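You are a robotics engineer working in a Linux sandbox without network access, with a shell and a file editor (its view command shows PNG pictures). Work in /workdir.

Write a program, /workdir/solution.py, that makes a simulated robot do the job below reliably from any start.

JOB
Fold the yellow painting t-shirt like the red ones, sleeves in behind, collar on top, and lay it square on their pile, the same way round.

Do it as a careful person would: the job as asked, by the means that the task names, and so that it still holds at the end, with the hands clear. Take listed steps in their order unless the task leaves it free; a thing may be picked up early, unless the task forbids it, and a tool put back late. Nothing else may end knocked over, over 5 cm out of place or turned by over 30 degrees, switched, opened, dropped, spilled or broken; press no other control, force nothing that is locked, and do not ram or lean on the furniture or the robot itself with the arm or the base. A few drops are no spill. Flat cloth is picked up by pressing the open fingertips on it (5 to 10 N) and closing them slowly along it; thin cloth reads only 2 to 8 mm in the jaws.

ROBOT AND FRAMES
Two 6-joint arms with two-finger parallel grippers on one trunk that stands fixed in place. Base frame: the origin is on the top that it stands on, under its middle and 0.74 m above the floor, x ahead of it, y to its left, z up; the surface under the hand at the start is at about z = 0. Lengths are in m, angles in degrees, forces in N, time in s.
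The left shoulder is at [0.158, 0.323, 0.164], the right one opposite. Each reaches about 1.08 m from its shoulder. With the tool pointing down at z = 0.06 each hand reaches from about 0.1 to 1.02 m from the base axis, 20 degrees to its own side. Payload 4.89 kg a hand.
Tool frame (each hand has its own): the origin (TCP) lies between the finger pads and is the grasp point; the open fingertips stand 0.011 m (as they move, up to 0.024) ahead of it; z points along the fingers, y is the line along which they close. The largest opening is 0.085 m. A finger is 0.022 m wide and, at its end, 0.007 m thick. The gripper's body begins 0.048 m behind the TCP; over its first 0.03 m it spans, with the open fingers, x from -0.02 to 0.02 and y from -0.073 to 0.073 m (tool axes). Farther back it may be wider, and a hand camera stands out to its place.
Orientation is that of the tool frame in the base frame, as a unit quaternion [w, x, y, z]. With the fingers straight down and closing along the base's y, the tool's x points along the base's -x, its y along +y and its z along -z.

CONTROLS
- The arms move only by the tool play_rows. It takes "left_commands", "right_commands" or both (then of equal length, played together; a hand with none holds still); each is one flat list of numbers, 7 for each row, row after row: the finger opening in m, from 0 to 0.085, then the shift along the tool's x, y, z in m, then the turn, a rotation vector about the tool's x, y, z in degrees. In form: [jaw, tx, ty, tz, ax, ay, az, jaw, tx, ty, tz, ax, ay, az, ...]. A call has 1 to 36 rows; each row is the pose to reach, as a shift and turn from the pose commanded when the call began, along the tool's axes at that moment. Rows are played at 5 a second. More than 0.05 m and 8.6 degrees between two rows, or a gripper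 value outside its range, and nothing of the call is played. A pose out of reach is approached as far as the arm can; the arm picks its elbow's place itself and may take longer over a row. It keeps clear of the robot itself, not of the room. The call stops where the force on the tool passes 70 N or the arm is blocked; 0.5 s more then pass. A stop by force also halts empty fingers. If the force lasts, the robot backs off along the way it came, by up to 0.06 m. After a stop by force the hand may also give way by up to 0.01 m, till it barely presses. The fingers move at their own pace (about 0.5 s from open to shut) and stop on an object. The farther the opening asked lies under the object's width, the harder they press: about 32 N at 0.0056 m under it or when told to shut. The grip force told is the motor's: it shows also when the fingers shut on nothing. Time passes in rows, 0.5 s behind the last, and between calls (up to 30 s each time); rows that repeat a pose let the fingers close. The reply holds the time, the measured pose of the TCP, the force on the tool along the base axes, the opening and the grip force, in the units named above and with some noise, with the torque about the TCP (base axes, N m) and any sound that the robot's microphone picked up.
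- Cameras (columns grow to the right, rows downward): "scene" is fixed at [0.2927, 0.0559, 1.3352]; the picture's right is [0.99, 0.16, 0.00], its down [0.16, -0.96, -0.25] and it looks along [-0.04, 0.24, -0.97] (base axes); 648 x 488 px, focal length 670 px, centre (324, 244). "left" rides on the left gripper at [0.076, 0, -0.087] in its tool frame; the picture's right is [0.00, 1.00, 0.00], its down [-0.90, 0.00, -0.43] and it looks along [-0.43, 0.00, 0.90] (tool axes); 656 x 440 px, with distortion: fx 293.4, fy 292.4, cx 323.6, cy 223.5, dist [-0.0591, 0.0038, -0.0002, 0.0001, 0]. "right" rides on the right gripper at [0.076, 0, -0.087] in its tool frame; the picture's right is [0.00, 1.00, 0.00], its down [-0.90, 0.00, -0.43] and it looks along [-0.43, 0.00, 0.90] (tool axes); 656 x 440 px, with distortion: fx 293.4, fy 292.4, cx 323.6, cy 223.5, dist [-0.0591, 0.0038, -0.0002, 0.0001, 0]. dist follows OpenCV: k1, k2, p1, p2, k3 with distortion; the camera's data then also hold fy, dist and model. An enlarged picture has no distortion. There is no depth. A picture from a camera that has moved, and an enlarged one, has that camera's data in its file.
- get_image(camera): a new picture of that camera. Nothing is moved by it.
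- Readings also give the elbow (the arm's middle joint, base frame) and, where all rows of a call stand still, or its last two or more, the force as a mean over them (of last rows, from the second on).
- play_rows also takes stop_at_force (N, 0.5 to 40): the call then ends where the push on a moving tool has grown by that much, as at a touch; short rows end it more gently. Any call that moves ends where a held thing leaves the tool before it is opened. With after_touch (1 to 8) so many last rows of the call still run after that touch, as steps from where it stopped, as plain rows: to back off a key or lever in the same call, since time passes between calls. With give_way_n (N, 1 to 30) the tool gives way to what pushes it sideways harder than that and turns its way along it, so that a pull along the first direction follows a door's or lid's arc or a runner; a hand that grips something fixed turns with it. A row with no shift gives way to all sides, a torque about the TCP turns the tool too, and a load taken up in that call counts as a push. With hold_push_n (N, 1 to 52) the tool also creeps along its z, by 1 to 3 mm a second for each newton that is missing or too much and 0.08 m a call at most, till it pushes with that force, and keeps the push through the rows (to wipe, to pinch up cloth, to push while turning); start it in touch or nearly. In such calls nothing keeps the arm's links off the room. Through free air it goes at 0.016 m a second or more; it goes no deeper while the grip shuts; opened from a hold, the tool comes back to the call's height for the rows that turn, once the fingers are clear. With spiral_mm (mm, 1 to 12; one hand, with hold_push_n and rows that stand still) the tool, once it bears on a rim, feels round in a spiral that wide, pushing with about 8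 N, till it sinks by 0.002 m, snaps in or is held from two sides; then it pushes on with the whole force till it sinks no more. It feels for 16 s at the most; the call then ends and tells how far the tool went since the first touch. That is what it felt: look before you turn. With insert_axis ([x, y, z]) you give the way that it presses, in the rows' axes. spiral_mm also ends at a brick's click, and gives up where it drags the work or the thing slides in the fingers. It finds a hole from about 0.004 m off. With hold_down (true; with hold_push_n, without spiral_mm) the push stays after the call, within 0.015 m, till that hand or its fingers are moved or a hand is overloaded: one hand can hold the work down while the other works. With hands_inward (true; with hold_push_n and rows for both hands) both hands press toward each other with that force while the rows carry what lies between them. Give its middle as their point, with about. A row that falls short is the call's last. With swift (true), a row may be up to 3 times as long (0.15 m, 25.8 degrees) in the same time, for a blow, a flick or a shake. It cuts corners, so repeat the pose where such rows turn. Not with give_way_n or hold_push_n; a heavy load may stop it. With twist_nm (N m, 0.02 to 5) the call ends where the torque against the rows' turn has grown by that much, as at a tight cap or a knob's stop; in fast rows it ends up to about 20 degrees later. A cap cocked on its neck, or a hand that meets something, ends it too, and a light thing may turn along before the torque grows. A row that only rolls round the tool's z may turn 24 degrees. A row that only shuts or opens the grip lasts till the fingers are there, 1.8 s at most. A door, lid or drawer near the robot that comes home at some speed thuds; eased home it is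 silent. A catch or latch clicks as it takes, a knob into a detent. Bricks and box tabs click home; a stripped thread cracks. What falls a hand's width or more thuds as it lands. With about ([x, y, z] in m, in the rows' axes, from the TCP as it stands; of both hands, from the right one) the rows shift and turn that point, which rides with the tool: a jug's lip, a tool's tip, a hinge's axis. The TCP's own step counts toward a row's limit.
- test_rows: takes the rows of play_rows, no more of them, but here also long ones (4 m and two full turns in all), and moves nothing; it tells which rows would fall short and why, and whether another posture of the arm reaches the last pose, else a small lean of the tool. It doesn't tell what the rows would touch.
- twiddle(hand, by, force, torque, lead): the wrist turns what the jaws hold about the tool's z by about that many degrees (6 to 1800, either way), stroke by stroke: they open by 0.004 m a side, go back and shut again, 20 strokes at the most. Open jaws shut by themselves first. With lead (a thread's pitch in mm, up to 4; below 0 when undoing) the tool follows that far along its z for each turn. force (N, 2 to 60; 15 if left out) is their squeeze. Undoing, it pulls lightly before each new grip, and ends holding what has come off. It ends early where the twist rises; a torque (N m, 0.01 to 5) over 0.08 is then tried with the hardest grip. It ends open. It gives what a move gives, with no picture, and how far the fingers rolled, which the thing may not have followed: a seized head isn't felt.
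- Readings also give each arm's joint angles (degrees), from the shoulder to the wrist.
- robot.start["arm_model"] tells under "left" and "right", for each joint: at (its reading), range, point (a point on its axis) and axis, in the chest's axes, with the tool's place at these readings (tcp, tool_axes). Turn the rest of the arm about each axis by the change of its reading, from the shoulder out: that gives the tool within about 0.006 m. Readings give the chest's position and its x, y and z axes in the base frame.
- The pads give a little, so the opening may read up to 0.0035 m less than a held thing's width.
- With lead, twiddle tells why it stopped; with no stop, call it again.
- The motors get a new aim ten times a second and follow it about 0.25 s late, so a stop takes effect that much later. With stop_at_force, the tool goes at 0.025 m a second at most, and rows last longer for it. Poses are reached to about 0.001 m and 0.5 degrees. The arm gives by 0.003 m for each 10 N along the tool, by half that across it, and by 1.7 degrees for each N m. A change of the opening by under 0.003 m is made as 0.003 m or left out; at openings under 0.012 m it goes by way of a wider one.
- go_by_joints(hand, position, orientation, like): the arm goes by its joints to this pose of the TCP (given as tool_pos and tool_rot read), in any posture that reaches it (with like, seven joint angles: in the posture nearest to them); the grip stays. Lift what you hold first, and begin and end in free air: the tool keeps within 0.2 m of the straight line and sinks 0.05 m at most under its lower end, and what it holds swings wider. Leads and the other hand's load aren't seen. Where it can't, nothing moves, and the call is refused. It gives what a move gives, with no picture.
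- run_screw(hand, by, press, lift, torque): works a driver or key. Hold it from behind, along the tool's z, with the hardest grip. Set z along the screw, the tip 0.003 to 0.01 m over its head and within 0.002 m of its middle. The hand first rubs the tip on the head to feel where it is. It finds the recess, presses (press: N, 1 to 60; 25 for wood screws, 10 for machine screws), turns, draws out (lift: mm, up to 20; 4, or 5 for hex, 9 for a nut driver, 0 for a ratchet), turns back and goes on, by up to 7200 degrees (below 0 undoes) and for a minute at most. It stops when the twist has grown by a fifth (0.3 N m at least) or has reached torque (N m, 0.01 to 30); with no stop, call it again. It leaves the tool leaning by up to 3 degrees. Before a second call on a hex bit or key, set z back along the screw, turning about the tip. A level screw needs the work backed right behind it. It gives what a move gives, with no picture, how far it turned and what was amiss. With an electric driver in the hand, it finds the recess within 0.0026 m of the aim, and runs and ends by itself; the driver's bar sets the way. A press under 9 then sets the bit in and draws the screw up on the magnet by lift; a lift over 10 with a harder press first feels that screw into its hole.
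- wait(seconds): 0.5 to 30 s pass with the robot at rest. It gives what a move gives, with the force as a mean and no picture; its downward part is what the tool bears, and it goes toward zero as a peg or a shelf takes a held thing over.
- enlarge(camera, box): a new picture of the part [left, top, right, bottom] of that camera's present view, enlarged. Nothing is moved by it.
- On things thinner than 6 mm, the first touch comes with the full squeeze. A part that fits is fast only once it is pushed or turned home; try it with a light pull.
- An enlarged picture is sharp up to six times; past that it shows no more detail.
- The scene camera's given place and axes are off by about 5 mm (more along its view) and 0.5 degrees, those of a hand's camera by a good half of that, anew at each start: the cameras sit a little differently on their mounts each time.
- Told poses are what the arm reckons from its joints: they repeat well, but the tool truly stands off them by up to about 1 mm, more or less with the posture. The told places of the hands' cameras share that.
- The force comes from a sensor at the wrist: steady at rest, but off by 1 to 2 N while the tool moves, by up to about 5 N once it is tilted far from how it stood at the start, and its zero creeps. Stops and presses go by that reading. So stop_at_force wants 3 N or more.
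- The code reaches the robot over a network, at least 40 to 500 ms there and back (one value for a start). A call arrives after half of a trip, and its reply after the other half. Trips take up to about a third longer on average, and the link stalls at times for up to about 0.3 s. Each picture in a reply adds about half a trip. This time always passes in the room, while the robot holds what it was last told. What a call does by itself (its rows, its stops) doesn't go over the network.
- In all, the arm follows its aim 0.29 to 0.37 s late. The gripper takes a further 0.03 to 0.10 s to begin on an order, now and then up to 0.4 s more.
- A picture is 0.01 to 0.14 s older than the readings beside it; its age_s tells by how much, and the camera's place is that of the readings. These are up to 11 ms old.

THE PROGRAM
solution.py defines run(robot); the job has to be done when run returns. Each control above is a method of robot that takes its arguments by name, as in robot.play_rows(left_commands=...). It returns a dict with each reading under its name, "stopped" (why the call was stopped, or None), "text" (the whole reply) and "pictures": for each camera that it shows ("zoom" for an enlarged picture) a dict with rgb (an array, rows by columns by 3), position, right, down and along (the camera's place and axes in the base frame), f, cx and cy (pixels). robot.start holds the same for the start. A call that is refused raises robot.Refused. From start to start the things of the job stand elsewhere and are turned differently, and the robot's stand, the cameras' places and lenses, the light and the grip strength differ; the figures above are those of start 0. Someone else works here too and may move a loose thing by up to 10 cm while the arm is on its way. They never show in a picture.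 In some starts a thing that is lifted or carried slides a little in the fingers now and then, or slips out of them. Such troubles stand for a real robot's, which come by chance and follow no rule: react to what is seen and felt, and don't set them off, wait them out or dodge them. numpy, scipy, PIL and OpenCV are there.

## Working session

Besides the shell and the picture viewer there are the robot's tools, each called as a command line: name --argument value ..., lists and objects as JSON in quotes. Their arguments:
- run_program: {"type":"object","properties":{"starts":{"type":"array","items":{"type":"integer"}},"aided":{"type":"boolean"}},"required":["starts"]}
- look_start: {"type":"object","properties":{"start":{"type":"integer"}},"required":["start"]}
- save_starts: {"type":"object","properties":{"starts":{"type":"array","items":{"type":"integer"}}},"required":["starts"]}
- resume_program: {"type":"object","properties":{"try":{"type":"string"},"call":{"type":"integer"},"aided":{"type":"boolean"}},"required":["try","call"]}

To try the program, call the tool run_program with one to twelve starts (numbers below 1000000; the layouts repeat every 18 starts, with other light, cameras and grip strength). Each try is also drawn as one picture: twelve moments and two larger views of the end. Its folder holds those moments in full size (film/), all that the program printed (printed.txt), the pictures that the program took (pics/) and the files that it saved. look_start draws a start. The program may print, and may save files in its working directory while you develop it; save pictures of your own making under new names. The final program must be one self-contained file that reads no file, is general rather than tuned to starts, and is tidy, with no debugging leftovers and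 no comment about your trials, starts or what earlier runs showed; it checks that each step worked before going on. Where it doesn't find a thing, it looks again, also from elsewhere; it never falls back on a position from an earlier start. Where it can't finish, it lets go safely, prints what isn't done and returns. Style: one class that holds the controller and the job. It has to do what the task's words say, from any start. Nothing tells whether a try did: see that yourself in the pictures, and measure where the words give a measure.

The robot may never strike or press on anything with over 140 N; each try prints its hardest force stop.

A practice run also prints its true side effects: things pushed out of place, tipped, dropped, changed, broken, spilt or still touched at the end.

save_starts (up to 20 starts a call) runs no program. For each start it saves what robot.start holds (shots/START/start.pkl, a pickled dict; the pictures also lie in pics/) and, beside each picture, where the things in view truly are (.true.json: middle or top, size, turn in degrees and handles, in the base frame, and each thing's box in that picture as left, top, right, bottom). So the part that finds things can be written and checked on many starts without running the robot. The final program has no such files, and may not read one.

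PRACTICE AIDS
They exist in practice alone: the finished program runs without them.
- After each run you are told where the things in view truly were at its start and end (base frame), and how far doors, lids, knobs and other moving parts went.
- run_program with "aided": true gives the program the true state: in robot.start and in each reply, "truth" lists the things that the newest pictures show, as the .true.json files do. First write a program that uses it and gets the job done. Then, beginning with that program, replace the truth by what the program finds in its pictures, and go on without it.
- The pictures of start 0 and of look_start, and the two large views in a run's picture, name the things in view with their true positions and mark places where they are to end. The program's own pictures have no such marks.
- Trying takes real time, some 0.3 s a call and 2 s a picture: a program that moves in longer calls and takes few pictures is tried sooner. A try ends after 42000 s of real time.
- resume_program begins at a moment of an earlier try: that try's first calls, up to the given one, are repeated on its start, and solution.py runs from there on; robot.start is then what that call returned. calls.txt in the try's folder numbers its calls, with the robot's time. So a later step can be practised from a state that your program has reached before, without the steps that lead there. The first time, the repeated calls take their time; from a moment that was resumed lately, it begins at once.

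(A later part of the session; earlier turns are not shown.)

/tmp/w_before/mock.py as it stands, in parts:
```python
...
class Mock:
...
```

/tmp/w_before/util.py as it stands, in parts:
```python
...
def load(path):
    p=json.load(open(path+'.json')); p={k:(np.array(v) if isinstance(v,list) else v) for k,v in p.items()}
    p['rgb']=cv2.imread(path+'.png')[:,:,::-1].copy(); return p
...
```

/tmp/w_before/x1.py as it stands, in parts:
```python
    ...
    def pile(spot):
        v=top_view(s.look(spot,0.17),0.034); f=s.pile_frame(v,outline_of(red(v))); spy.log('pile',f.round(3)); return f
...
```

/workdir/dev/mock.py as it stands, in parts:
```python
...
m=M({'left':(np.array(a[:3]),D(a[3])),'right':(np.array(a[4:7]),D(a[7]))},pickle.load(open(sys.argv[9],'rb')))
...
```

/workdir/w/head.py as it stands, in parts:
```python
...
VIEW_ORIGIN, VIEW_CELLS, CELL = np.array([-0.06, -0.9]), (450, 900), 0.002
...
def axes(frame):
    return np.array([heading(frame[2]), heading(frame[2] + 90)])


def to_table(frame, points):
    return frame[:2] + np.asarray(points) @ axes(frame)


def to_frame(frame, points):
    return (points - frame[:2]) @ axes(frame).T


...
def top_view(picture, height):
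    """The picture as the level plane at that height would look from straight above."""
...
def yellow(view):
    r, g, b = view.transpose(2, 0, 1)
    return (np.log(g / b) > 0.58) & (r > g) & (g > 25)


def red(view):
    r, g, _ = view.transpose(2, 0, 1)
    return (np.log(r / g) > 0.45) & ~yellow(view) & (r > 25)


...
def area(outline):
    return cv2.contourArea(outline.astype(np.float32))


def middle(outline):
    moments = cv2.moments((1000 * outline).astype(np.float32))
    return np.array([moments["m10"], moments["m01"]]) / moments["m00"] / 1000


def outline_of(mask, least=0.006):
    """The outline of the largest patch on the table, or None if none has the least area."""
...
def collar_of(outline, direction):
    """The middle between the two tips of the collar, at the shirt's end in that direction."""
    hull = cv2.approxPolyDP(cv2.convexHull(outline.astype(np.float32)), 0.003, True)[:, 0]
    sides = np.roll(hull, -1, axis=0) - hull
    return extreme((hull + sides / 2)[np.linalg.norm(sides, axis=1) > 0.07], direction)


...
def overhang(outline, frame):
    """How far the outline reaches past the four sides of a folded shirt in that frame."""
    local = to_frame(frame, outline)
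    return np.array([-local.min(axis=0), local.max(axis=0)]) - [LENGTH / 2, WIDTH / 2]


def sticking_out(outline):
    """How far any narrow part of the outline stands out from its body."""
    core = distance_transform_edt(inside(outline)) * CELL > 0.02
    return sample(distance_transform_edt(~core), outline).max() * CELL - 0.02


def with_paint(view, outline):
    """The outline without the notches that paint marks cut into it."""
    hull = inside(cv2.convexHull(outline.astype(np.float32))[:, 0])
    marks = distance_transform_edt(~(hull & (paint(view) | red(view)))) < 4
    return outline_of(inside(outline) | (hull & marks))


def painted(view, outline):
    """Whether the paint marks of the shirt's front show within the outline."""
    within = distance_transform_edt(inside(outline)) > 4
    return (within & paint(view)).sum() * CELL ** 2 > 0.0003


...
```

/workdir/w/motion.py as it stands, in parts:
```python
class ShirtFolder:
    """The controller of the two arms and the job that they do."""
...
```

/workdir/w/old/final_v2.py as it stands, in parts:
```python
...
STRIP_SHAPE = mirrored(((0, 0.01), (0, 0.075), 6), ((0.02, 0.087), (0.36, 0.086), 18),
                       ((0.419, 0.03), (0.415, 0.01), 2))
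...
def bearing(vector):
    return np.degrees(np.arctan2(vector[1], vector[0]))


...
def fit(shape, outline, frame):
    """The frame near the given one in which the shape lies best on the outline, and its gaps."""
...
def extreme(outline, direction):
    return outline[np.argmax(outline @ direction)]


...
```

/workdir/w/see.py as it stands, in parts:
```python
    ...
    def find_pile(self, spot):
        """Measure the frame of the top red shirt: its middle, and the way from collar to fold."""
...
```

```bash
cd /workdir; sed -n 800,1189p solution.py
```

```text
                         key=lambda choice: sum(np.hypot(*grip[4:6]) + turn / 20 for grip, turn in choice))
        out, end = min(0.64, self.edge + 0.08), min(0.235, self.edge - 0.302)
        up = (0.45, 0.28), (out, 0.4)
        down = (out - 0.01, 0.35), (out - 0.05, 0.265), (end + 0.11, 0.066), (end + 0.04, 0.016), (end, 0.011)
        if self.hang_and_lay(outline, choices, 0 * X, 0.46, up, down, 0 * X):
            self.lies, self.shirt = "spread", WORK_SPOT
            self.spreads += 1

    def lay_by_hem(self, outline, corners):
        """Hang the shirt from the corners of its hem and lay it flat, collar first."""
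        across = unit(corners[LEFT] - corners[RIGHT])
        inward = heading(bearing(across) + 90)
        grips = [(pose(corners[hand] + 0.013 * inward - 0.016 * SIDE[hand] * across, 0,
                       easy_yaw(hand, bearing(-SIDE[hand] * across)), jaw=0.04), 0) for hand in HANDS]
        end, onward = (max(0.14, self.edge - 0.39), -X) if self.facing > 0 else (self.edge - 0.1, 0 * X)
        way = [(end + self.facing * x, height) for x, height in (
            (0.315, 0.33), (0.425, 0.476), (0.475, 0.476), (0.425, 0.406), (0.275, 0.246), (0.135, 0.096),
            (0.055, 0.021), (0, 0.011))]
        if self.hang_and_lay(outline, [grips], inward, 0.284, way[:3], way[3:], onward):
            self.lies, self.shirt = "by the hem", np.array([end + 0.185 * self.facing, 0])

    def open_out(self):
        """Make the next move toward a shirt that lies flat and face down. True once it does."""
        if self.lies in ("on the pile", "trailed") and not self.return_pile():
            return False
        view, outline = self.find_shirt(0.17 if self.lies in ("heaped", "on the pile") else 0.245)
        tips, hem = tips_of(outline), far_hem(outline)
        if self.lies in ("by the hem", "askew"):
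            face_up = painted(view, outline)
            if self.lies != "askew" and not face_up and self.shirt_frame(FLAT_SHAPE, outline) is not None:
                return True
            sleeve = extreme(outline, self.facing * np.array([0.5, 1 if face_up else -1]))
            self.trail(outline, [sleeve, *tips])
        elif self.lies == "heaped":
            self.trail(outline, np.roll(tips, -(self.misses // 3), axis=0))
        elif self.lies == "on the pile":
            self.trail(outline, [to_table(self.pile, (along, 0.055 * side))
                                 for along in (-0.06, -0.02, 0.03, 0.08) for side in SIDE])
        elif self.lies == "trailed":
            self.spread(outline, self.facing * Y)
        elif hem is not None:
            self.lay_by_hem(outline, hem)
        elif area(outline) > 0.06 and self.spreads < 4:
            self.spread(outline, X)
        else:
            self.trail(outline, [extreme(outline, -self.facing * Y if self.trails % 2 else X), *tips])
        return False

    # Folding

    def fold(self, outline, choices, drifts, onward, purpose):
        """Turn an edge over. Each choice maps the hands to their grip, end pose and rise."""
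        def routes():
            for choice in choices:
                arcs = together({hand: swing(shifted(grip, drifts[hand], 0.003), end, rise)
                                 for hand, (grip, end, rise) in choice.items()})
                grips = {hand: grip for hand, (grip, _, _) in choice.items()}
                yield [grips, *arcs, *self.stroke(arcs[-1], onward)]

        route = self.take(routes(), outline, drifts, purpose)
        if route:
            self.play(route[:6])
            self.release(route[6:])
        return bool(route)

    def fold_side(self, side):
        """Fold one side, with its sleeve, onto the back: first side 1, then side -1."""
        outline = self.find_shirt()[1]
        frame = self.shirt_frame(FLAT_SHAPE[side * FLAT_SHAPE[:, 1] > -0.07], outline)
        if frame is None:
            raise RuntimeError("the shirt does not lie flat")
        frame = centre_line(outline, frame, 0.032 if side < 0 else 0)
        ahead, inward = axes(frame) * [[self.facing], [-side]]
        local = to_frame(frame, outline) * [1, side]
        edge = local[np.abs(local[:, 0] - 0.044) < 0.006, 1].max()
        upper = local[local[:, 0] > 0.26]
        level, cuff = upper[upper[:, 1] > upper[:, 1].max() - 0.012].mean(axis=0)
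        moves = [(0.044, edge, 0.188 - edge, 0.015, 0.024, 0),
                 (level, cuff, 0.185 - cuff, 0.015 if side > 0 else 0.028, 0.55 * (cuff - 0.115), 20)]
        near = LEFT if inward[1] < 0 else RIGHT

        def choice(splay, *turns):
            result = {}
            for hand, turn, move in zip((near, 1 - near), turns, moves[::self.facing]):
                along, start, end, height, rise, lean = move
                yaw, apart = easy_yaw(hand, bearing(ahead) + turn), splay * (hand != near) * ahead
                start, end = to_table(frame, [(along, side * (start - 0.005)), (along, side * end)])
                result[hand] = (pose(start, 0, yaw, apart, 0.04),
                                pose(end, height, yaw, apart + lean * inward), rise)
            return result

        choices = itertools.starmap(choice, itertools.product((0, 12, 24), (180, 0), (180, 0)))
        done = self.fold(outline, choices, [0.009 * inward] * 2, 0.8 * inward, "fold a side in")
        self.shirt = self.shirt + 0.05 * done * inward
        return done

    def fold_up(self):
        """Take the hem next to its two creases and fold it up onto the back."""
        outline = self.find_shirt()[1]
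        frame = self.shirt_frame(STRIP_SHAPE, outline)
        if frame is None:
            raise RuntimeError("the sides are not folded in straight")
        onward, crease = axes(frame)[0], to_frame(frame, outline)[:, 0].max() - LENGTH + 0.007

        def choice(pitch, splay, lean):
            result = {}
            for hand, grip in self.edge_grips(frame, outline, splay, False).items():
                along, across = to_frame(frame, grip[:2])
                end = to_table(frame, (2 * crease - along - 0.02, across))
                result[hand] = (shifted(grip, lean=pitch * onward),
                                pose(end, 0.03, grip[3], grip[4:6] + lean * onward), 0.115)
            return result

        choices = itertools.starmap(choice, itertools.product((0, 5), (0, 8), (20, 5)))
        done = self.fold(outline, choices, [0.016 * onward] * 2, 0.5 * onward, "fold the hem up")
        self.shirt = self.shirt + 0.1 * done * onward
        return done
    # The pile

    @staticmethod
    def track(start, goal, count):
        """The frames along the arc that carries the start frame into the goal frame."""
        turn = nearest_turn(goal[2] - start[2], 0)
        shares = np.linspace(0, 1, count)
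        spin = 1j * np.radians(turn + 1e-3)
        path = complex(*(goal - start)[:2]) * np.expm1(spin * shares) / np.expm1(spin)
        return start + np.c_[path.real, path.imag, turn * shares]

    def clearance(self, pile):
        """How far a pile in that frame keeps off the arms' bases, the shirt and the table's end."""
        x, y = to_table(pile, [*itertools.product(*np.linspace(-0.5, 0.5, 5) * [[LENGTH], [WIDTH]])]).T
        bases = min(np.hypot(x - arm["base"][0], y - arm["base"][1]).min() for arm in self.arms)
        end = self.edge - (0.012 if self.facing > 0 else 0.05)
        return min(bases - 0.11, np.abs(y).min() - 0.17, end - x.max())

    def pushes(self, start, goal):
        """Routes on which open fingers, low against one face of the pile, steer it to the goal."""
        frames = self.track(start, goal, 9)
        step = to_frame(start, self.track(start, goal, 200)[1, :2])
        face = 90 * round(bearing(step) / 90)
        skew = np.radians(bearing(step) - face)
        bend = np.radians(frames[-1, 2] - frames[0, 2]) / (199 * np.linalg.norm(step) + 1e-6)
        if abs(skew) > 0.42 or abs(bend) > 2.5:
            return
        clear = [self.clearance(frame) + 0.003 for frame in frames]
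        if min(clear) < min(0, clear[0] - 0.003, clear[-1] - 0.003):
            return
        depth = (WIDTH if face % 180 else LENGTH) / 2
        contact = -depth * np.tan(skew) - 0.0064 * bend / np.cos(skew)
        contact -= np.clip(contact, -0.025, 0.025)

        def pushing(hand, turn, frame, back, height):
            ahead = frame[2] + face
            place = frame[:2] - (depth + back) * heading(ahead) + contact * heading(ahead + 90)
            yaw = easy_yaw(hand, start[2] + face + turn) + frame[2] - start[2]
            return pose(place, height, yaw, -22 * heading(ahead), OPEN)

        near = LEFT if start[1] + goal[1] > 0 else RIGHT
        for hand, turn in itertools.product((near, 1 - near), (180, 0)):
            route = [pushing(hand, turn, start, 0.036, 0.088), pushing(hand, turn, start, 0.031, 0),
                     *(pushing(hand, turn, frame, 0.001, -0.004) for frame in frames),
                     pushing(hand, turn, frames[-1], 0.031, 0), pushing(hand, turn, frames[-1], 0.041, 0.088)]
            yield from self.alone(hand, route)

    def can_slide(self, start, goal):
        return any(map(self.within_reach, self.pushes(start, goal)))

    def places_for(self, pile):
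        """Frames to which the pile might be slid, none farther aside than it, the nearest first."""
        grid = itertools.product(np.arange(0.32, 0.54, 0.03), np.arange(0, 0.37, 0.04), range(-36, 37, 12))
        frames = [np.array([x, pile[1] - np.sign(pile[1]) * y, pile[2] + turn]) for x, y, turn in grid]
        return sorted((frame for frame in frames if self.clearance(frame) > 0),
                      key=lambda frame: np.linalg.norm((frame - pile) * [1, 1, 0.004]))

    def first_leg(self, start, home):
        """Where to slide the pile first to get it about home in two pushes at most, or None."""
        goals = [home + (x, 0, turn) for turn in (0, 8, -8, 15, -15) for x in (0, 0.018, -0.018)]
        direct = (goal for goal in goals if self.plan(self.pushes(start, goal)))
        halts = (halt for halt in self.places_for(home)
                 if np.linalg.norm((halt - start)[:2]) > 0.04 and self.can_slide(start, halt)
                 and any(self.plan(self.pushes(halt, goal)) for goal in goals)
                 and self.plan(self.pushes(start, halt)))
        return next(itertools.chain(direct, halts), None)

    def slide(self, goal):
        route = self.reach(self.pushes(self.pile, goal))
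        if not route:
            raise RuntimeError("the arms find no way to slide the pile")
        self.play(route[1:2])
        self.play(route[2:-2], 0.02)
        self.play(route[-2:])
        self.pile = goal

    def layings(self, pile, span, margin):
        """Routes on which two hands, the span apart, hang the folded shirt over the collar end of
        the pile and lay it along it, with at least the margin of room. A style of leaning is the
        pitch of both hands, and how far the nearer and the farther one lean apart."""
        onward, across = axes(pile) * [[1], [self.facing]]
        near, collar = LEFT if pile[1] > 0 else RIGHT, to_table(pile, (0.005 - LENGTH / 2, -0.004))

        def step(along, height, style):
            pitch, splays = style[0], {near: style[1], 1 - near: style[2]}
            return {hand: pose(collar + along * onward + SIDE[hand] * span / 2 * across,
                               PILE_HEIGHT + height, easy_yaw(hand, bearing(-SIDE[hand] * across)),
                               pitch * onward + splays[hand] * SIDE[hand] * across) for hand in HANDS}

        def fits(along, height, style):
            cloth = np.array([[[*to_table(pile, (share * along - LENGTH / 2, aside)),
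                                PILE_HEIGHT + 0.015 + share * height, 0.03]
                               for share in np.linspace(0, 1, 6) for aside in np.linspace(-0.08, 0.08, 5)]])
            return self.room(np.array([list(step(along, height, style).values())]), cloth) >= margin

        def styles(pitches, *places):
            every = (np.array([pitch, *splays]) for splays in ((5, 5), (-5, 20), (-18, 38))
                     for pitch in pitches)
            return list(itertools.islice((s for s in every if all(fits(*place, s) for place in places)), 3))

        lasts = styles((10, 0, 25, -10, 45), (0.197, 0.016), (0.247, 0.066))
        firsts = lasts and styles((20, 35, 0, 50, -20, -35), (0, 0.235), (0.005, 0.19))
        for first, last in itertools.product(firsts, lasts):
            route = [step(along, height, first + share * (last - first)) for along, height, share in (
                (0, 0.235, 0), (0.005, 0.19, 0), (0.1, 0.1, 0.45), (0.18, 0.035, 0.9), (0.197, 0.016, 1))]
            beside = {hand: shifted(p, (0.05, -0.12 * SIDE[near]), 0.015) for hand, p in route[0].items()}
            route = [beside, *route, *self.stroke(route[-1], onward)]
            if self.within_reach(route):
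                yield route

    def fetch_pile(self):
        """Slide the pile to where both hands can work over it. True once it need or can not move."""
        self.find_pile(self.pile[:2])
        if self.plan(self.layings(self.pile, 0.13, 0.005)):
            return True
        home = self.pile if self.home is None else self.home
        places = [goal for goal in self.places_for(self.pile) if self.can_slide(self.pile, goal)]
        goals = [goal for margin in (0.02, 0.012) for goal in places if any(self.layings(goal, 0.13, margin))]
        goals.sort(key=lambda goal: not self.can_slide(goal, home))
        for goal in goals:
            if (self.plan(self.pushes(self.pile, goal)) and self.plan(self.layings(goal, 0.13, 0.005))
                    and self.first_leg(goal, home) is not None):
                self.home = home
                self.slide(goal)
                return False
        return True

    def return_pile(self):
        """Slide the pile back toward where it stood. True once it is there."""
        if self.home is None:
            return True
        if self.lies == "on the pile":
            self.pile = self.top_shirt()[2]
        else:
            self.find_pile(self.pile[:2])
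        x, y, turn = self.pile - self.home
        astray = max(np.hypot(x, y) / 0.03, abs(nearest_turn(turn, 0)) / 18)
        goal = self.first_leg(self.pile, self.home) if astray > 1 else None
        if goal is not None:
            self.slide(goal)
        elif astray > 1.4:
            raise RuntimeError("the arms find no way to slide the pile back")
        return goal is None

    def pile_moved(self):
        """Whether a hand's camera shows red well outside the place where the pile was last seen."""
        outlines = [outline_of(red(top_view(self.picture(name), 0.025)), 0.002) for name in NAME]
        return any(overhang(outline, self.pile).max() > 0.02 for outline in outlines if outline is not None)

    def edge_grips(self, frame, outline, splay, abreast):
        """Grips near both ends of the edge from which the frame points into the cloth. They
        follow a slanting edge unless they are to stand abreast."""
        along, across = to_frame(frame, outline).T
        row = across[np.abs(along - 0.03) < 0.012]
        places = [row.max() - 0.02, row.min() + 0.02][::self.facing]
        edges = [along[np.abs(across - place) < 0.006].min() for place in places]
        grips = {}
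        for hand in HANDS:
            edge = np.mean(edges) if abreast else edges[hand]
            outward = SIDE[hand] * self.facing * axes(frame)[1]
            grips[hand] = pose(to_table(frame, (edge + 0.0095, places[hand])), 0,
                               easy_yaw(hand, bearing(-outward)), splay * outward, 0.047)
        return grips

    def stack(self):
        """Lift the folded shirt by its fold and lay it, turned over, on the pile."""
        outline = self.find_shirt(0.17, 0.012)[1]
        frame, gaps = fit(PILE_SHAPE, outline, np.array([*middle(outline), bearing(-self.facing * X)]))
        excess = overhang(outline, frame).sum(axis=0) + [0.008, 0.003]
        if gaps.mean() > 0.014 or np.abs(excess).max() > 0.024 or sticking_out(outline) > 0.024:
            raise RuntimeError("the shirt is not folded neatly")
        if not any(self.fetch_pile() for _ in range(3)):
            return False
        frame = np.array([*to_table(frame, (LENGTH / 2, 0)), frame[2] + 180])
        inward = axes(frame)[0]

        def routes():
            for splay in (0, 8, 16):
                grips = self.edge_grips(frame, outline, splay, True)
                lift = [{hand: shifted(grips[hand], by * inward, rise, lean * inward, 0) for hand in HANDS}
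                        for by, rise, lean in ((0.03, 0.07, 0), (0.1, 0.16, 0), (0.14, 0.29, 20))]
                for laying in self.layings(self.pile, np.linalg.norm((grips[LEFT] - grips[RIGHT])[:2]), 0):
                    yield [grips, *lift, *laying]

        route = self.take(routes(), outline, [0.009 * inward] * 2, "carry the shirt to the pile")
        if not route:
            return False
        self.play([*route[:5], *[route[4]] * 3])
        if self.pile_moved():
            back = {hand: shifted(lifted, -0.02 * inward, -0.05) for hand, lifted in route[0].items()}
            self.play([*route[3::-1], back])
            self.release(self.stroke(back, -inward))
            return False
        self.play(route[5:9], 0.025)
        self.release(route[9:])
        self.lies = "on the pile"
        return True

    def top_shirt(self):
        """The view, the outline and the frame of the yellow shirt on the pile."""
        self.shirt = self.pile[:2]
        view, outline = self.find_shirt(0.17, 0.012)
        outline = with_paint(view, outline)
        return view, outline, fit(PILE_SHAPE, outline, np.array([*middle(outline), self.pile[2]]))[0]

    def check_stack(self):
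        """Make sure that the shirt lies face up and square on the pile."""
        view, outline, _ = self.top_shirt()
        sides, with_pile = (overhang(o, self.pile) for o in (outline, outline_of(yellow(view) | red(view))))
        collar = to_frame(self.pile, collar_of(outline, -axes(self.pile)[0])) * Y
        worst = np.abs([*sides, sides.sum(axis=0), *with_pile, collar]).max()
        if worst > 0.021 or sticking_out(outline) > 0.012 or not painted(view, outline):
            raise RuntimeError("the shirt does not lie square on the pile")
        self.stacked = True
        return True

    # The job

    def survey(self):
        """Find the pile and the shirt. The collars on the pile point to the wall."""
        scene = self.picture("scene")
        pile, shirt = (outline_of(colour(top_view(scene, 0.03)), 0.003) for colour in (red, yellow))
        self.shirt = WORK_SPOT if shirt is None else middle(shirt)
        self.find_pile(WORK_SPOT if pile is None else middle(pile))
        self.facing = 1 if heading(self.pile[2])[0] > 0 else -1
        return True

    def put_down(self):
        """After a mishap, lay what a hand still holds out on the table, and open both hands."""
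        held = [hand for hand in self.holding if self.has_cloth(hand)]
        self.lies = {"trailed": "heaped", "spread": "heaped", "by the hem": "askew"}.get(self.lies, self.lies)
        self.holding = set(held[:1])
        for hand in self.holding:
            self.play([{1 - hand: shifted(self.at[1 - hand], jaw=0.045)}] * 3)
            route = self.reach(route for turn in (0, 180)
                               for route in self.alone(hand, self.trailing(hand, self.at[hand, 3], turn)))
            if route:
                return self.lay_out(route)
        return self.let_go()

    def clear_hands(self):
        return self.reach([dict(enumerate(poses))] for poses in zip(*map(self.parking_places, HANDS)))

    def carry_out(self, steps, moves):
        """Repeat each step till it reports success; after a mishap begin again with the first.
        True if all steps were done within so many moves."""
        done, mishap = 0, False
        for move in range(moves + 2):
            try:
                if mishap:
                    self.put_down()
                mishap = False
                if done == len(steps) or move >= moves:
                    break
                done += bool(steps[done]())
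            except (RuntimeError, ValueError, self.robot.Refused) as trouble:
                print(f"Starting over: {trouble}.")
                done, mishap = 0, True
        return done == len(steps)

    def do_job(self):
        if self.carry_out([self.survey], 3):
            self.carry_out([self.open_out, lambda: self.fold_side(1), lambda: self.fold_side(-1),
                            self.fold_up, self.stack, self.check_stack], MOVES)
        if not self.stacked:
            print("Not done: the yellow shirt does not lie folded on the pile.")
        if not self.carry_out([self.return_pile], 12):
            print("Not done: the pile is not back in its place.")
        self.carry_out([self.clear_hands], 2)


def run(robot):
    ShirtFolder(robot).do_job()
```

```bash
cd /workdir; cat runs/036_start202/printed.txt; echo ----; cat runs/036_start209/printed.txt; echo; cat w/g15.py; cat w/sq2.py; cat w/t17.py; cat w/g16.py
```

```text
Starting over: the shirt does not lie square on the pile.
Starting over: the shirt does not lie square on the pile.
Starting over: the shirt does not lie square on the pile.
Starting over: the shirt does not lie square on the pile.
Not done: the yellow shirt does not lie folded on the pile.
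----
Starting over: the shirt does not lie square on the pile.
Starting over: the shirt does not lie square on the pile.
Starting over: the shirt does not lie square on the pile.
Not done: the yellow shirt does not lie folded on the pile.

# final pictures against the true top red shirt:  g15.py run start:x,y,turn[:pic] ...
from h1 import *
def box(v,fr):
    a,b=np.meshgrid(np.arange(0.15,-0.15,-0.001),np.arange(0.135,-0.135,-0.001),indexing='ij'); P=(to_table(fr,np.dstack([a,b]))-VIEW_ORIGIN)/CELL
    im=np.clip(cv2.remap(v,P[...,1].astype(np.float32),P[...,0].astype(np.float32),cv2.INTER_CUBIC),0,255).astype(np.uint8)[:,:,::-1].copy()
    cv2.rectangle(im,(135-94,150-114),(135+94,150+114),(255,255,255),1); return im
ims=[]
for a in sys.argv[2:]:
    a=a.split(':'); pile=np.array(eval(a[1]),float)-[0,0,90]; P=sorted(glob.glob('/workdir/runs/%s_start%s/pics/%s*.png'%(sys.argv[1],a[0],''.join(a[2:]))))
    v=top_view(load(P[-1][:-4]),PILE_HEIGHT+0.012); o=with_paint(v,outline_of(yellow(v))); r=cv2.minAreaRect(o.astype(np.float32))
    print(a[0],*a[2:],'out %2d'%(1000*sticking_out(o)),'fill %.2f'%(area(o)/r[1][0]/r[1][1]),'rect %d %d'%tuple(sorted(1000*np.array(r[1]))),'turn %.1f'%((r[2]-pile[2]+45)%90-45),'over',(1000*overhang(o,pile).T.ravel()).round(),'collar %d'%(1000*to_frame(pile,collar_of(o,-axes(pile)[0]))[1]))
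    im=box(v,pile); cv2.putText(im,' '.join([a[0],*a[2:]]),(2,14),0,0.5,(255,0,255),1); ims.append(im)
C=7 if len(ims)>12 else 6
while len(ims)%C: ims.append(0*ims[0])
cv2.imwrite('/tmp/m.png',np.vstack([np.hstack(ims[i:i+C]) for i in range(0,len(ims),C)]))
# sq2.py cols run:start[:from[:to]] : the high looks of a final run
from h1 import *
ims=[]; cols=int(sys.argv[1]); R=125
for a in sys.argv[2:]:
    a=a.split(':'); P=[p[:-4] for p in sorted(glob.glob('/workdir/runs/%s_start%s/pics/*t.png'%(a[0],a[1])))]
    lo,hi=int(a[2]) if len(a)>2 else 1,int(a[3]) if len(a)>3 else 9999
    for p in P:
        n=int(p.split('/')[-1].split('_')[0])
        if not lo<=n<=hi: continue
        pic=load(p)
        if pic['position'][2]<0.395: continue
        v=top_view(pic,0.006 if abs(pic['position'][1])<0.3 else 0.05); o=outline_of(yellow(v)); im=np.clip(v,0,255).astype(np.uint8)[:,:,::-1].copy(); px=lambda p:tuple(int(round(a)) for a in ((p-VIEW_ORIGIN)/CELL)[::-1])
        if o is None or abs(middle(o)[1]-pic['position'][1])>0.15: continue
        im=cv2.getRectSubPix(im,(2*R,2*R),px((o.min(0)+o.max(0))/2))[::-1,::-1].copy(); cv2.putText(im,'%s %d'%(a[1],n),(2,12),0,0.42,(255,0,255),1); ims.append(im)
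    while len(ims)%cols: ims.append(0*ims[0])
im=np.vstack([np.hstack(ims[i:i+cols]) for i in range(0,len(ims),cols)]); s=min(1,1900/im.shape[1]); cv2.imwrite('/tmp/m.png',cv2.resize(im,None,fx=s,fy=s,interpolation=cv2.INTER_AREA))
from h1 import *
from mock import Mock
np.set_printoptions(suppress=True,precision=3,linewidth=200)
r='/workdir/runs/034_start186/pics/'
s=ShirtFolder(Mock(6,[])); v=top_view(load(r+'138_left'),0.034); s.find=lambda *a:(v,outline_of(red(v))); s.find_pile(None); print(s.pile)
v=top_view(load(r+'154_left'),0.054); o=with_paint(v,outline_of(yellow(v))); print(overhang(o,s.pile).T.ravel(),overhang(outline_of(yellow(v)|red(v)),s.pile).T.ravel(),to_frame(s.pile,collar_of(o,-axes(s.pile)[0])),sticking_out(o))
# strips and packets of final runs (first attempt)
from h1 import *
ims=[]
for run in sorted(sum((glob.glob('/workdir/runs/%s*'%r) for r in sys.argv[1:]),[])):
    st=int(run.split('start')[1]); f=-1 if st%18 in (3,7,11) else 1; got=[]
    for p in sorted(glob.glob(run+'/pics/*t.png'))[12:]:
        pic=load(p[:-4])
        if pic['position'][2]<0.395 or abs(pic['position'][1])>0.2: continue
        v=top_view(pic,0.006); o=outline_of(yellow(v))
        if o is None: continue
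        w=np.ptp(o,axis=0)
        if got or (w[0]>0.38 and w[1]<0.23):
            im=np.clip(v,0,255).astype(np.uint8)[:,:,::-1].copy(); c=(((o.min(0)+o.max(0))/2-VIEW_ORIGIN)/CELL)[::-1]
            im=cv2.resize(cv2.getRectSubPix(im,(115,235),tuple(c))[::-f,::-f],None,fx=1.35,fy=1.35,interpolation=cv2.INTER_CUBIC); cv2.putText(im,str(st),(2,12),0,0.42,(255,0,255),1); got.append(im)
            if len(got)==1:
                fr,g=fit(STRIP_SHAPE,o,np.array([extreme(o,-f*X)[0],middle(o)[1],bearing(f*X)])); a,b=to_frame(fr,o).T; c=to_frame(fr,collar_of(o,axes(fr)[0]))[1]
                print(st,fr.round(3),'collar %d'%(1000*c),*['%d/%d'%(1000*b[abs(a-l)<0.006].max(),-1000*b[abs(a-l)<0.006].min()) for l in (0.03,0.12,0.2,0.28,0.35)])
            if len(got)==2: break
    ims+=got+[0*got[0]]*(2-len(got))
while len(ims)%12: ims.append(0*ims[0])
cv2.imwrite('/tmp/m.png',np.vstack([np.hstack(ims[i:i+12]) for i in range(0,len(ims),12)]))
```

```bash
cd /workdir/w; cat h1.py | head -30; python g15.py 036 199:0.325,0.494,61 200:0.321,0.476,113 201:0.302,-0.595,-106 203:0.296,0.465,91 204:0.307,0.523,110 205:0.259,-0.635,-66 211:0.3,0.499,107 212:0.324,0.462,117 213:0.351,0.601,122 214:0.387,0.447,69; cp /tmp/m.png /tmp/m1.png
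cat > g17.py <<'E'
# replay of find_pile + check_stack on the pictures of final runs: g17.py run...
from h1 import *
from mock import Mock
np.set_printoptions(suppress=True,precision=3,linewidth=200)
def box(v,fr):
    a,b=np.meshgrid(np.arange(0.15,-0.15,-0.001),np.arange(0.135,-0.135,-0.001),indexing='ij'); P=(to_table(fr,np.dstack([a,b]))-VIEW_ORIGIN)/CELL
    im=np.clip(cv2.remap(v,P[...,1].astype(np.float32),P[...,0].astype(np.float32),cv2.INTER_CUBIC),0,255).astype(np.uint8)[:,:,::-1].copy()
    cv2.rectangle(im,(135-94,150-114),(135+94,150+114),(255,255,255),1); return im
ims=[]
s=ShirtFolder(Mock(6,[]))
for run in sorted(sum((glob.glob('/workdir/runs/%s*'%r) for r in sys.argv[1:]),[])):
    st=run.split('start')[1]; pile=None
    for p in sorted(glob.glob(run+'/pics/*t.png'),key=lambda p:int(p.split('/')[-1].split('_')[0]))[2:]:
        import json
        pos=json.load(open(p[:-4]+'.json'))['position']; n=p.split('/')[-1].split('_')[0]
        if pos[2]<0.395 or abs(pos[1])<0.25: continue
        pic=load(p[:-4]); v=top_view(pic,0.034); r=outline_of(red(v))
        v2=top_view(pic,0.054); y=outline_of(yellow(v2))
        if y is not None and np.linalg.norm(middle(y)-pos[:2])<0.17 and pile is not None and np.linalg.norm(middle(y)-pile[:2])<0.08:
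            o=with_paint(v2,y); sides=overhang(o,pile); wp=overhang(outline_of(yellow(v2)|red(v2)),pile)
            print(st,n,pile,'sides',(1000*sides.T.ravel()).round(),'size',(1000*sides.sum(0)).round(),'wp',(1000*wp.T.ravel()).round(),'collar %d out %d'%(1000*to_frame(pile,collar_of(o,-axes(pile)[0]))[1],1000*sticking_out(o)),painted(v2,o))
            im=box(v2,pile); cv2.putText(im,st+' '+n,(2,14),0,0.5,(255,0,255),1); ims.append(im); pile=None
        elif r is not None and area(r)>0.025:
            s.find=lambda *a:(v,r)
            try: s.find_pile(None); pile=s.pile
            except RuntimeError: pass
C=7
while len(ims)%C: ims.append(0*ims[0])
cv2.imwrite('/tmp/m.png',np.vstack([np.hstack(ims[i:i+C]) for i in range(0,len(ims),C)]))
E
python g17.py 036
```

```text
import sys,runpy,re,glob,ast; from util import *
G=runpy.run_path('/workdir/solution.py'); globals().update({k:v for k,v in G.items() if k[0]!='_'})
def looks(run):
    """(picture path, own corners, next action) for each picture"""
    L=open(run+'/log.txt').read().split('\n'); P=sorted(p[:-4] for p in glob.glob(run+'/pics/*.png') if '/000_' not in p); k=0; out=[]; own=None
    for i,l in enumerate(L):
        if 'get_image' in l:
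            m=re.search(r'own (\[\[.*\]\]) neck',L[i+1]); own=np.array(ast.literal_eval(m[1])) if m else own
            nxt=next((x for x in L[i+1:i+6] if '>>' in x or '<<' in x),'')
            out.append((P[k],own,nxt.split('] ',1)[-1])); k+=1
    return out
if __name__=='__main__':
  ims=[]
  for run in sorted(glob.glob('/workdir/runs/022_*')):
    for p,own,nxt in looks(run):
        if 'lay_by_hem' not in nxt: continue
        v=top_view(load(p),0.006); o=outline_of(yellow(v)); T=own[:2,:2][np.argsort(-own[:2,1])]
        print(p[14:].replace('/pics',''),*[(1000*(np.array([extreme(o,(1,k*s)) for s in SIDE])-T)*[[1,1],[1,-1]]).round().astype(int).tolist() for k in (0.6,1.2,2)],round(np.linalg.norm(T[0]-T[1]),3))
        im=np.clip(v,0,255).astype(np.uint8)[:,:,::-1].copy(); c=T.mean(0); im=cv2.resize(im,None,fx=2,fy=2,interpolation=cv2.INTER_CUBIC); px=lambda p:tuple(int(round(a)) for a in (2*(p-VIEW_ORIGIN)/CELL+0.5)[::-1])
        for t in T: cv2.circle(im,px(t),2,(255,0,0),-1)
        for s in SIDE: cv2.circle(im,px(extreme(o,(1,1.2*s))),2,(0,0,255),-1)
        ims.append(cv2.getRectSubPix(im,(380,130),px(c-[0.02,0]))[::-1,::-1])
  while len(ims)%4: ims.append(0*ims[0])
  cv2.imwrite('/tmp/m.png',np.vstack([np.hstack(ims[i:i+4]) for i in range(0,len(ims),4)]))
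199 out  5 fill 0.91 rect 183 218 turn 2.4 over [-8.  2. -4. -0.] collar 2
200 out  6 fill 0.87 rect 202 222 turn 2.9 over [-6.  4.  6.  7.] collar -10
201 out  7 fill 0.90 rect 180 224 turn 4.7 over [-7. 12. -5. -5.] collar -1
203 out  2 fill 0.85 rect 205 223 turn 4.2 over [ 5. -5.  8.  8.] collar -15
204 out  5 fill 0.87 rect 192 230 turn -0.5 over [ -6.   8. -13.  16.] collar 0
205 out  4 fill 0.91 rect 175 223 turn -1.3 over [ -3.  -1.   1. -15.] collar -5
211 out  4 fill 0.91 rect 184 221 turn 2.5 over [-19.  15.  -0.  -5.] collar -14
212 out  4 fill 0.85 rect 187 219 turn -0.4 over [-19.   9.   0.  -1.] collar 1
213 out  4 fill 0.87 rect 196 226 turn 1.7 over [-9.  8.  6.  1.] collar 3
214 out  5 fill 0.85 rect 183 227 turn -0.3 over [ 6. -7. -2. -4.] collar 8
199 145 [  0.324   0.499 331.352] sides [-12.   5.  -1.  -4.] size [-7. -5.] wp [-12.   5.  -1.  -4.] collar 0 out 5 True
200 145 [ 0.319  0.475 22.827] sides [-8.  6.  6.  7.] size [-2. 13.] wp [-8.  6.  6.  7.] collar -10 out 6 True
201 161 [  0.363  -0.425 161.067] sides [-12.  16.  -5.  -6.] size [  4. -11.] wp [-12.  16.  -5.  -6.] collar -2 out 7 True
202 177 [0.429 0.468 3.321] sides [-25.  17.  -2.   4.] size [-7.  3.] wp [-15.  17.  -2.   4.] collar 6 out 6 True
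202 380 [0.429 0.468 3.266] sides [-25.  14.   4.  -4.] size [-11.   0.] wp [-15.  14.   4.  -4.] collar 0 out 5 True
202 517 [0.428 0.468 2.804] sides [-25.  15.   8.  -5.] size [-9.  3.] wp [-16.  15.   8.  -5.] collar -4 out 4 True
202 681 [0.428 0.468 3.173] sides [-24.  13.  -3.  -7.] size [-11. -10.] wp [-15.  12.  -3.  -7.] collar -7 out 5 True
203 154 [0.319 0.383 6.448] sides [ 1. -2.  8.  8.] size [-1. 16.] wp [ 1. -2.  8.  8.] collar -13 out 5 True
204 160 [ 0.319  0.487 24.965] sides [-8. 13. -9. 13.] size [6. 4.] wp [-8. 13. -9. 13.] collar 0 out 5 True
205 296 [  0.511  -0.348 221.506] sides [ -3.   1.  -3. -10.] size [ -2. -14.] wp [ -3.   1.  -3. -10.] collar 0 out 4 True
209 191 [  0.531  -0.515 199.418] sides [-18.  12.  -9.  24.] size [-6. 15.] wp [-18.  12.  -9.  24.] collar 26 out 5 True
209 388 [  0.505  -0.35  229.424] sides [-18.   4. -12.  11.] size [-14.  -0.] wp [-18.   4. -11.  11.] collar 29 out 6 True
209 623 [  0.504  -0.345 223.782] sides [-8.  1. -3.  7.] size [-7.  4.] wp [-8.  1. -3.  7.] collar 29 out 4 True
211 157 [ 0.321  0.461 20.858] sides [-19.  15.   0.  -6.] size [-3. -5.] wp [-17.  15.   0.  -6.] collar -12 out 4 True
212 147 [ 0.324  0.462 26.703] sides [-20.  10.  -0.  -1.] size [-10.  -1.] wp [-20.  10.  -0.  -1.] collar 0 out 4 True
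213 184 [ 0.42   0.348 19.351] sides [-10.   9.   6.   0.] size [-1.  7.] wp [-10.   8.   6.   0.] collar 3 out 5 True
214 144 [  0.383   0.449 340.221] sides [ 2. -2. -3. -4.] size [-0. -7.] wp [ 2. -2. -3. -4.] collar 10 out 5 True
```

View /tmp/m.png

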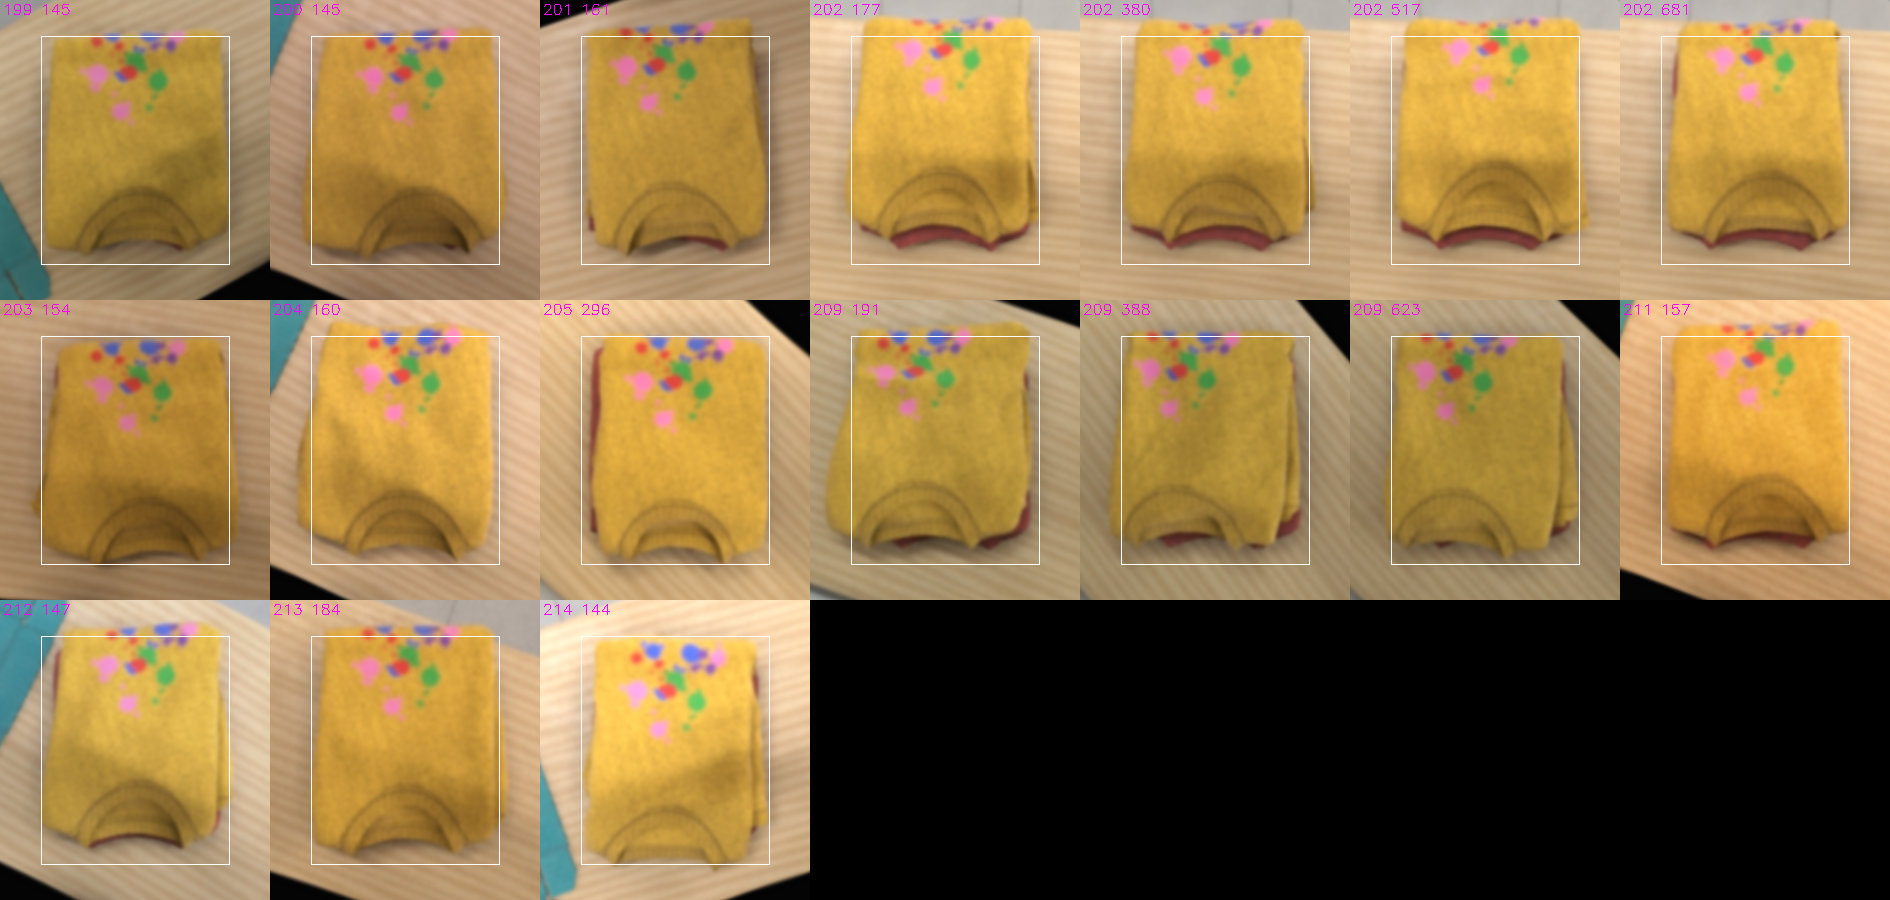

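```bash
cd /workdir/w; python g17.py 034; cp /tmp/m.png /tmp/m2.png
```

```text
180 144 [  0.309   0.437 355.807] sides [-9.  1. -7. 13.] size [-8.  6.] wp [-9.  1. -7. 13.] collar 9 out 6 True
181 151 [  0.318   0.497 330.748] sides [  8. -10.   3.  -2.] size [-3.  2.] wp [ 8. -7.  3. -2.] collar -6 out 4 True
183 170 [  0.367  -0.388 161.173] sides [ 1.  3. -8. 13.] size [4. 5.] wp [ 1.  2. -8. 13.] collar 42 out 5 True
186 154 [ 0.32   0.476 24.609] sides [ 5. -3. -7. 22.] size [ 3. 16.] wp [ 5. -3. -7. 22.] collar 10 out 5 True
186 411 [ 0.3    0.521 20.349] sides [-1.  3.  2. 11.] size [ 2. 13.] wp [-1.  2.  2. 11.] collar -1 out 4 True
188 143 [0.392 0.48  1.422] sides [-12.   9. -11.  11.] size [-2. -0.] wp [-12.   9.  -9.  11.] collar 3 out 5 True
189 146 [ 0.33   0.502 18.342] sides [ 8. -7. -3. 15.] size [ 1. 12.] wp [ 8. -7. -3. 15.] collar 4 out 4 True
190 146 [  0.31    0.512 336.847] sides [-4. -6. -3.  7.] size [-11.   4.] wp [-4. -7. -3.  7.] collar 3 out 6 True
191 153 [  0.528  -0.516 194.771] sides [ 3. -8. -2. -6.] size [-6. -9.] wp [ 3. -8. -2. -6.] collar 1 out 7 True
192 143 [  0.325   0.443 344.716] sides [ 2. -8.  4.  5.] size [-6.  9.] wp [ 2. -9.  4.  5.] collar 4 out 5 True
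194 140 [ 0.32   0.464 26.709] sides [ 6.  3. -3. 19.] size [ 9. 15.] wp [ 6.  2. -3. 19.] collar 6 out 4 True
195 173 [ 0.372  0.425 26.474] sides [ 6. -7. -7.  3.] size [-2. -4.] wp [ 6. -7. -7.  3.] collar 1 out 5 True
197 146 [0.345 0.468 3.531] sides [ 5. -6. -7.  2.] size [-1. -5.] wp [ 5. -7. -7.  2.] collar 10 out 4 True
```

```bash
cd /workdir/w; diff old/final_v1.py old/final_v2.py | grep -n -i -E "collar|0.044|0.055|0.197" ; cat > g18.py <<'E'
# every flat lay, half, strip and packet of final runs, larger: g18.py run...
from h1 import *
import json
ims=[]
for run in sorted(sum((glob.glob('/workdir/runs/%s*'%r) for r in sys.argv[1:]),[])):
    st=int(run.split('start')[1]); f=-1 if st%18 in (3,7,11) else 1; seen=[]
    for p in sorted(glob.glob(run+'/pics/*t.png'))[2:]:
        pos=json.load(open(p[:-4]+'.json'))['position']
        if pos[2]<0.395 or abs(pos[1])>0.2: continue
        v=top_view(load(p[:-4]),0.006); o=outline_of(yellow(v))
        if o is not None: seen.append((p.split('/')[-1][:3],v,o))
    for i,(n,v,o) in enumerate(seen):
        w=np.ptp(o,axis=0)
        if w[0]>0.38 and w[1]<0.23 and i+1<len(seen) and np.ptp(seen[i+1][2],axis=0)[0]<0.3:
            fr,g=fit(STRIP_SHAPE,o,np.array([extreme(o,-f*X)[0],middle(o)[1],bearing(f*X)])); a,b=to_frame(fr,o).T; c=to_frame(fr,collar_of(o,axes(fr)[0]))[1]
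            print(st,n,fr.round(3),'collar %d'%(1000*c),*['%d/%d'%(1000*b[abs(a-l)<0.006].max(),-1000*b[abs(a-l)<0.006].min()) for l in (0.03,0.12,0.2,0.28,0.35)])
            c=((to_table(fr,(0.21,0))-VIEW_ORIGIN)/CELL)[::-1]
            for n,v,o in seen[i-2:i+2]:
                im=np.clip(v,0,255).astype(np.uint8)[:,:,::-1].copy()
                im=cv2.resize(cv2.getRectSubPix(im,(235,235),tuple(c))[::-f,::-f],None,fx=1.5,fy=1.5,interpolation=cv2.INTER_CUBIC); cv2.putText(im,'%d %s'%(st,n),(2,12),0,0.42,(255,0,255),1); ims.append(im)
cv2.imwrite('/tmp/m.png',np.vstack([np.hstack(ims[i:i+4]) for i in range(0,len(ims),4)]))
E
python g18.py 036_start209 034_start183
```

```text
25:<             self.trail(outline, [to_table(self.pile, (-0.06, 0.055 * side)) for side in SIDE])
27:>             self.trail(outline, [to_table(self.pile, (along, 0.055 * side))
30:<         edge = local[np.abs(local[:, 0] - 0.055) < 0.006, 1].max()
32:>         edge = local[np.abs(local[:, 0] - 0.044) < 0.006, 1].max()
34:<         moves = [(0.055, edge, 0.188 - edge, 0.015, 0.024, 0),
36:>         moves = [(0.044, edge, 0.188 - edge, 0.015, 0.024, 0),
52:>         near, collar = LEFT if pile[1] > 0 else RIGHT, to_table(pile, (0.005 - LENGTH / 2, -0.004))
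56:>             return {hand: pose(collar + along * onward + SIDE[hand] * span / 2 * across,
183 127 [ 6.5700e-01  2.4000e-02 -1.7802e+02] collar 11 91/88 86/86 85/84 82/81 78/83
209 138 [ 6.54000e-01  2.80000e-02 -1.78311e+02] collar 16 87/88 89/91 88/89 86/87 88/86
209 346 [ 6.59000e-01  1.30000e-02 -1.78985e+02] collar 5 84/85 87/86 85/86 82/81 81/82
209 582 [ 6.56000e-01  1.50000e-02 -1.78607e+02] collar 7 83/86 83/84 83/82 81/78 80/80
```

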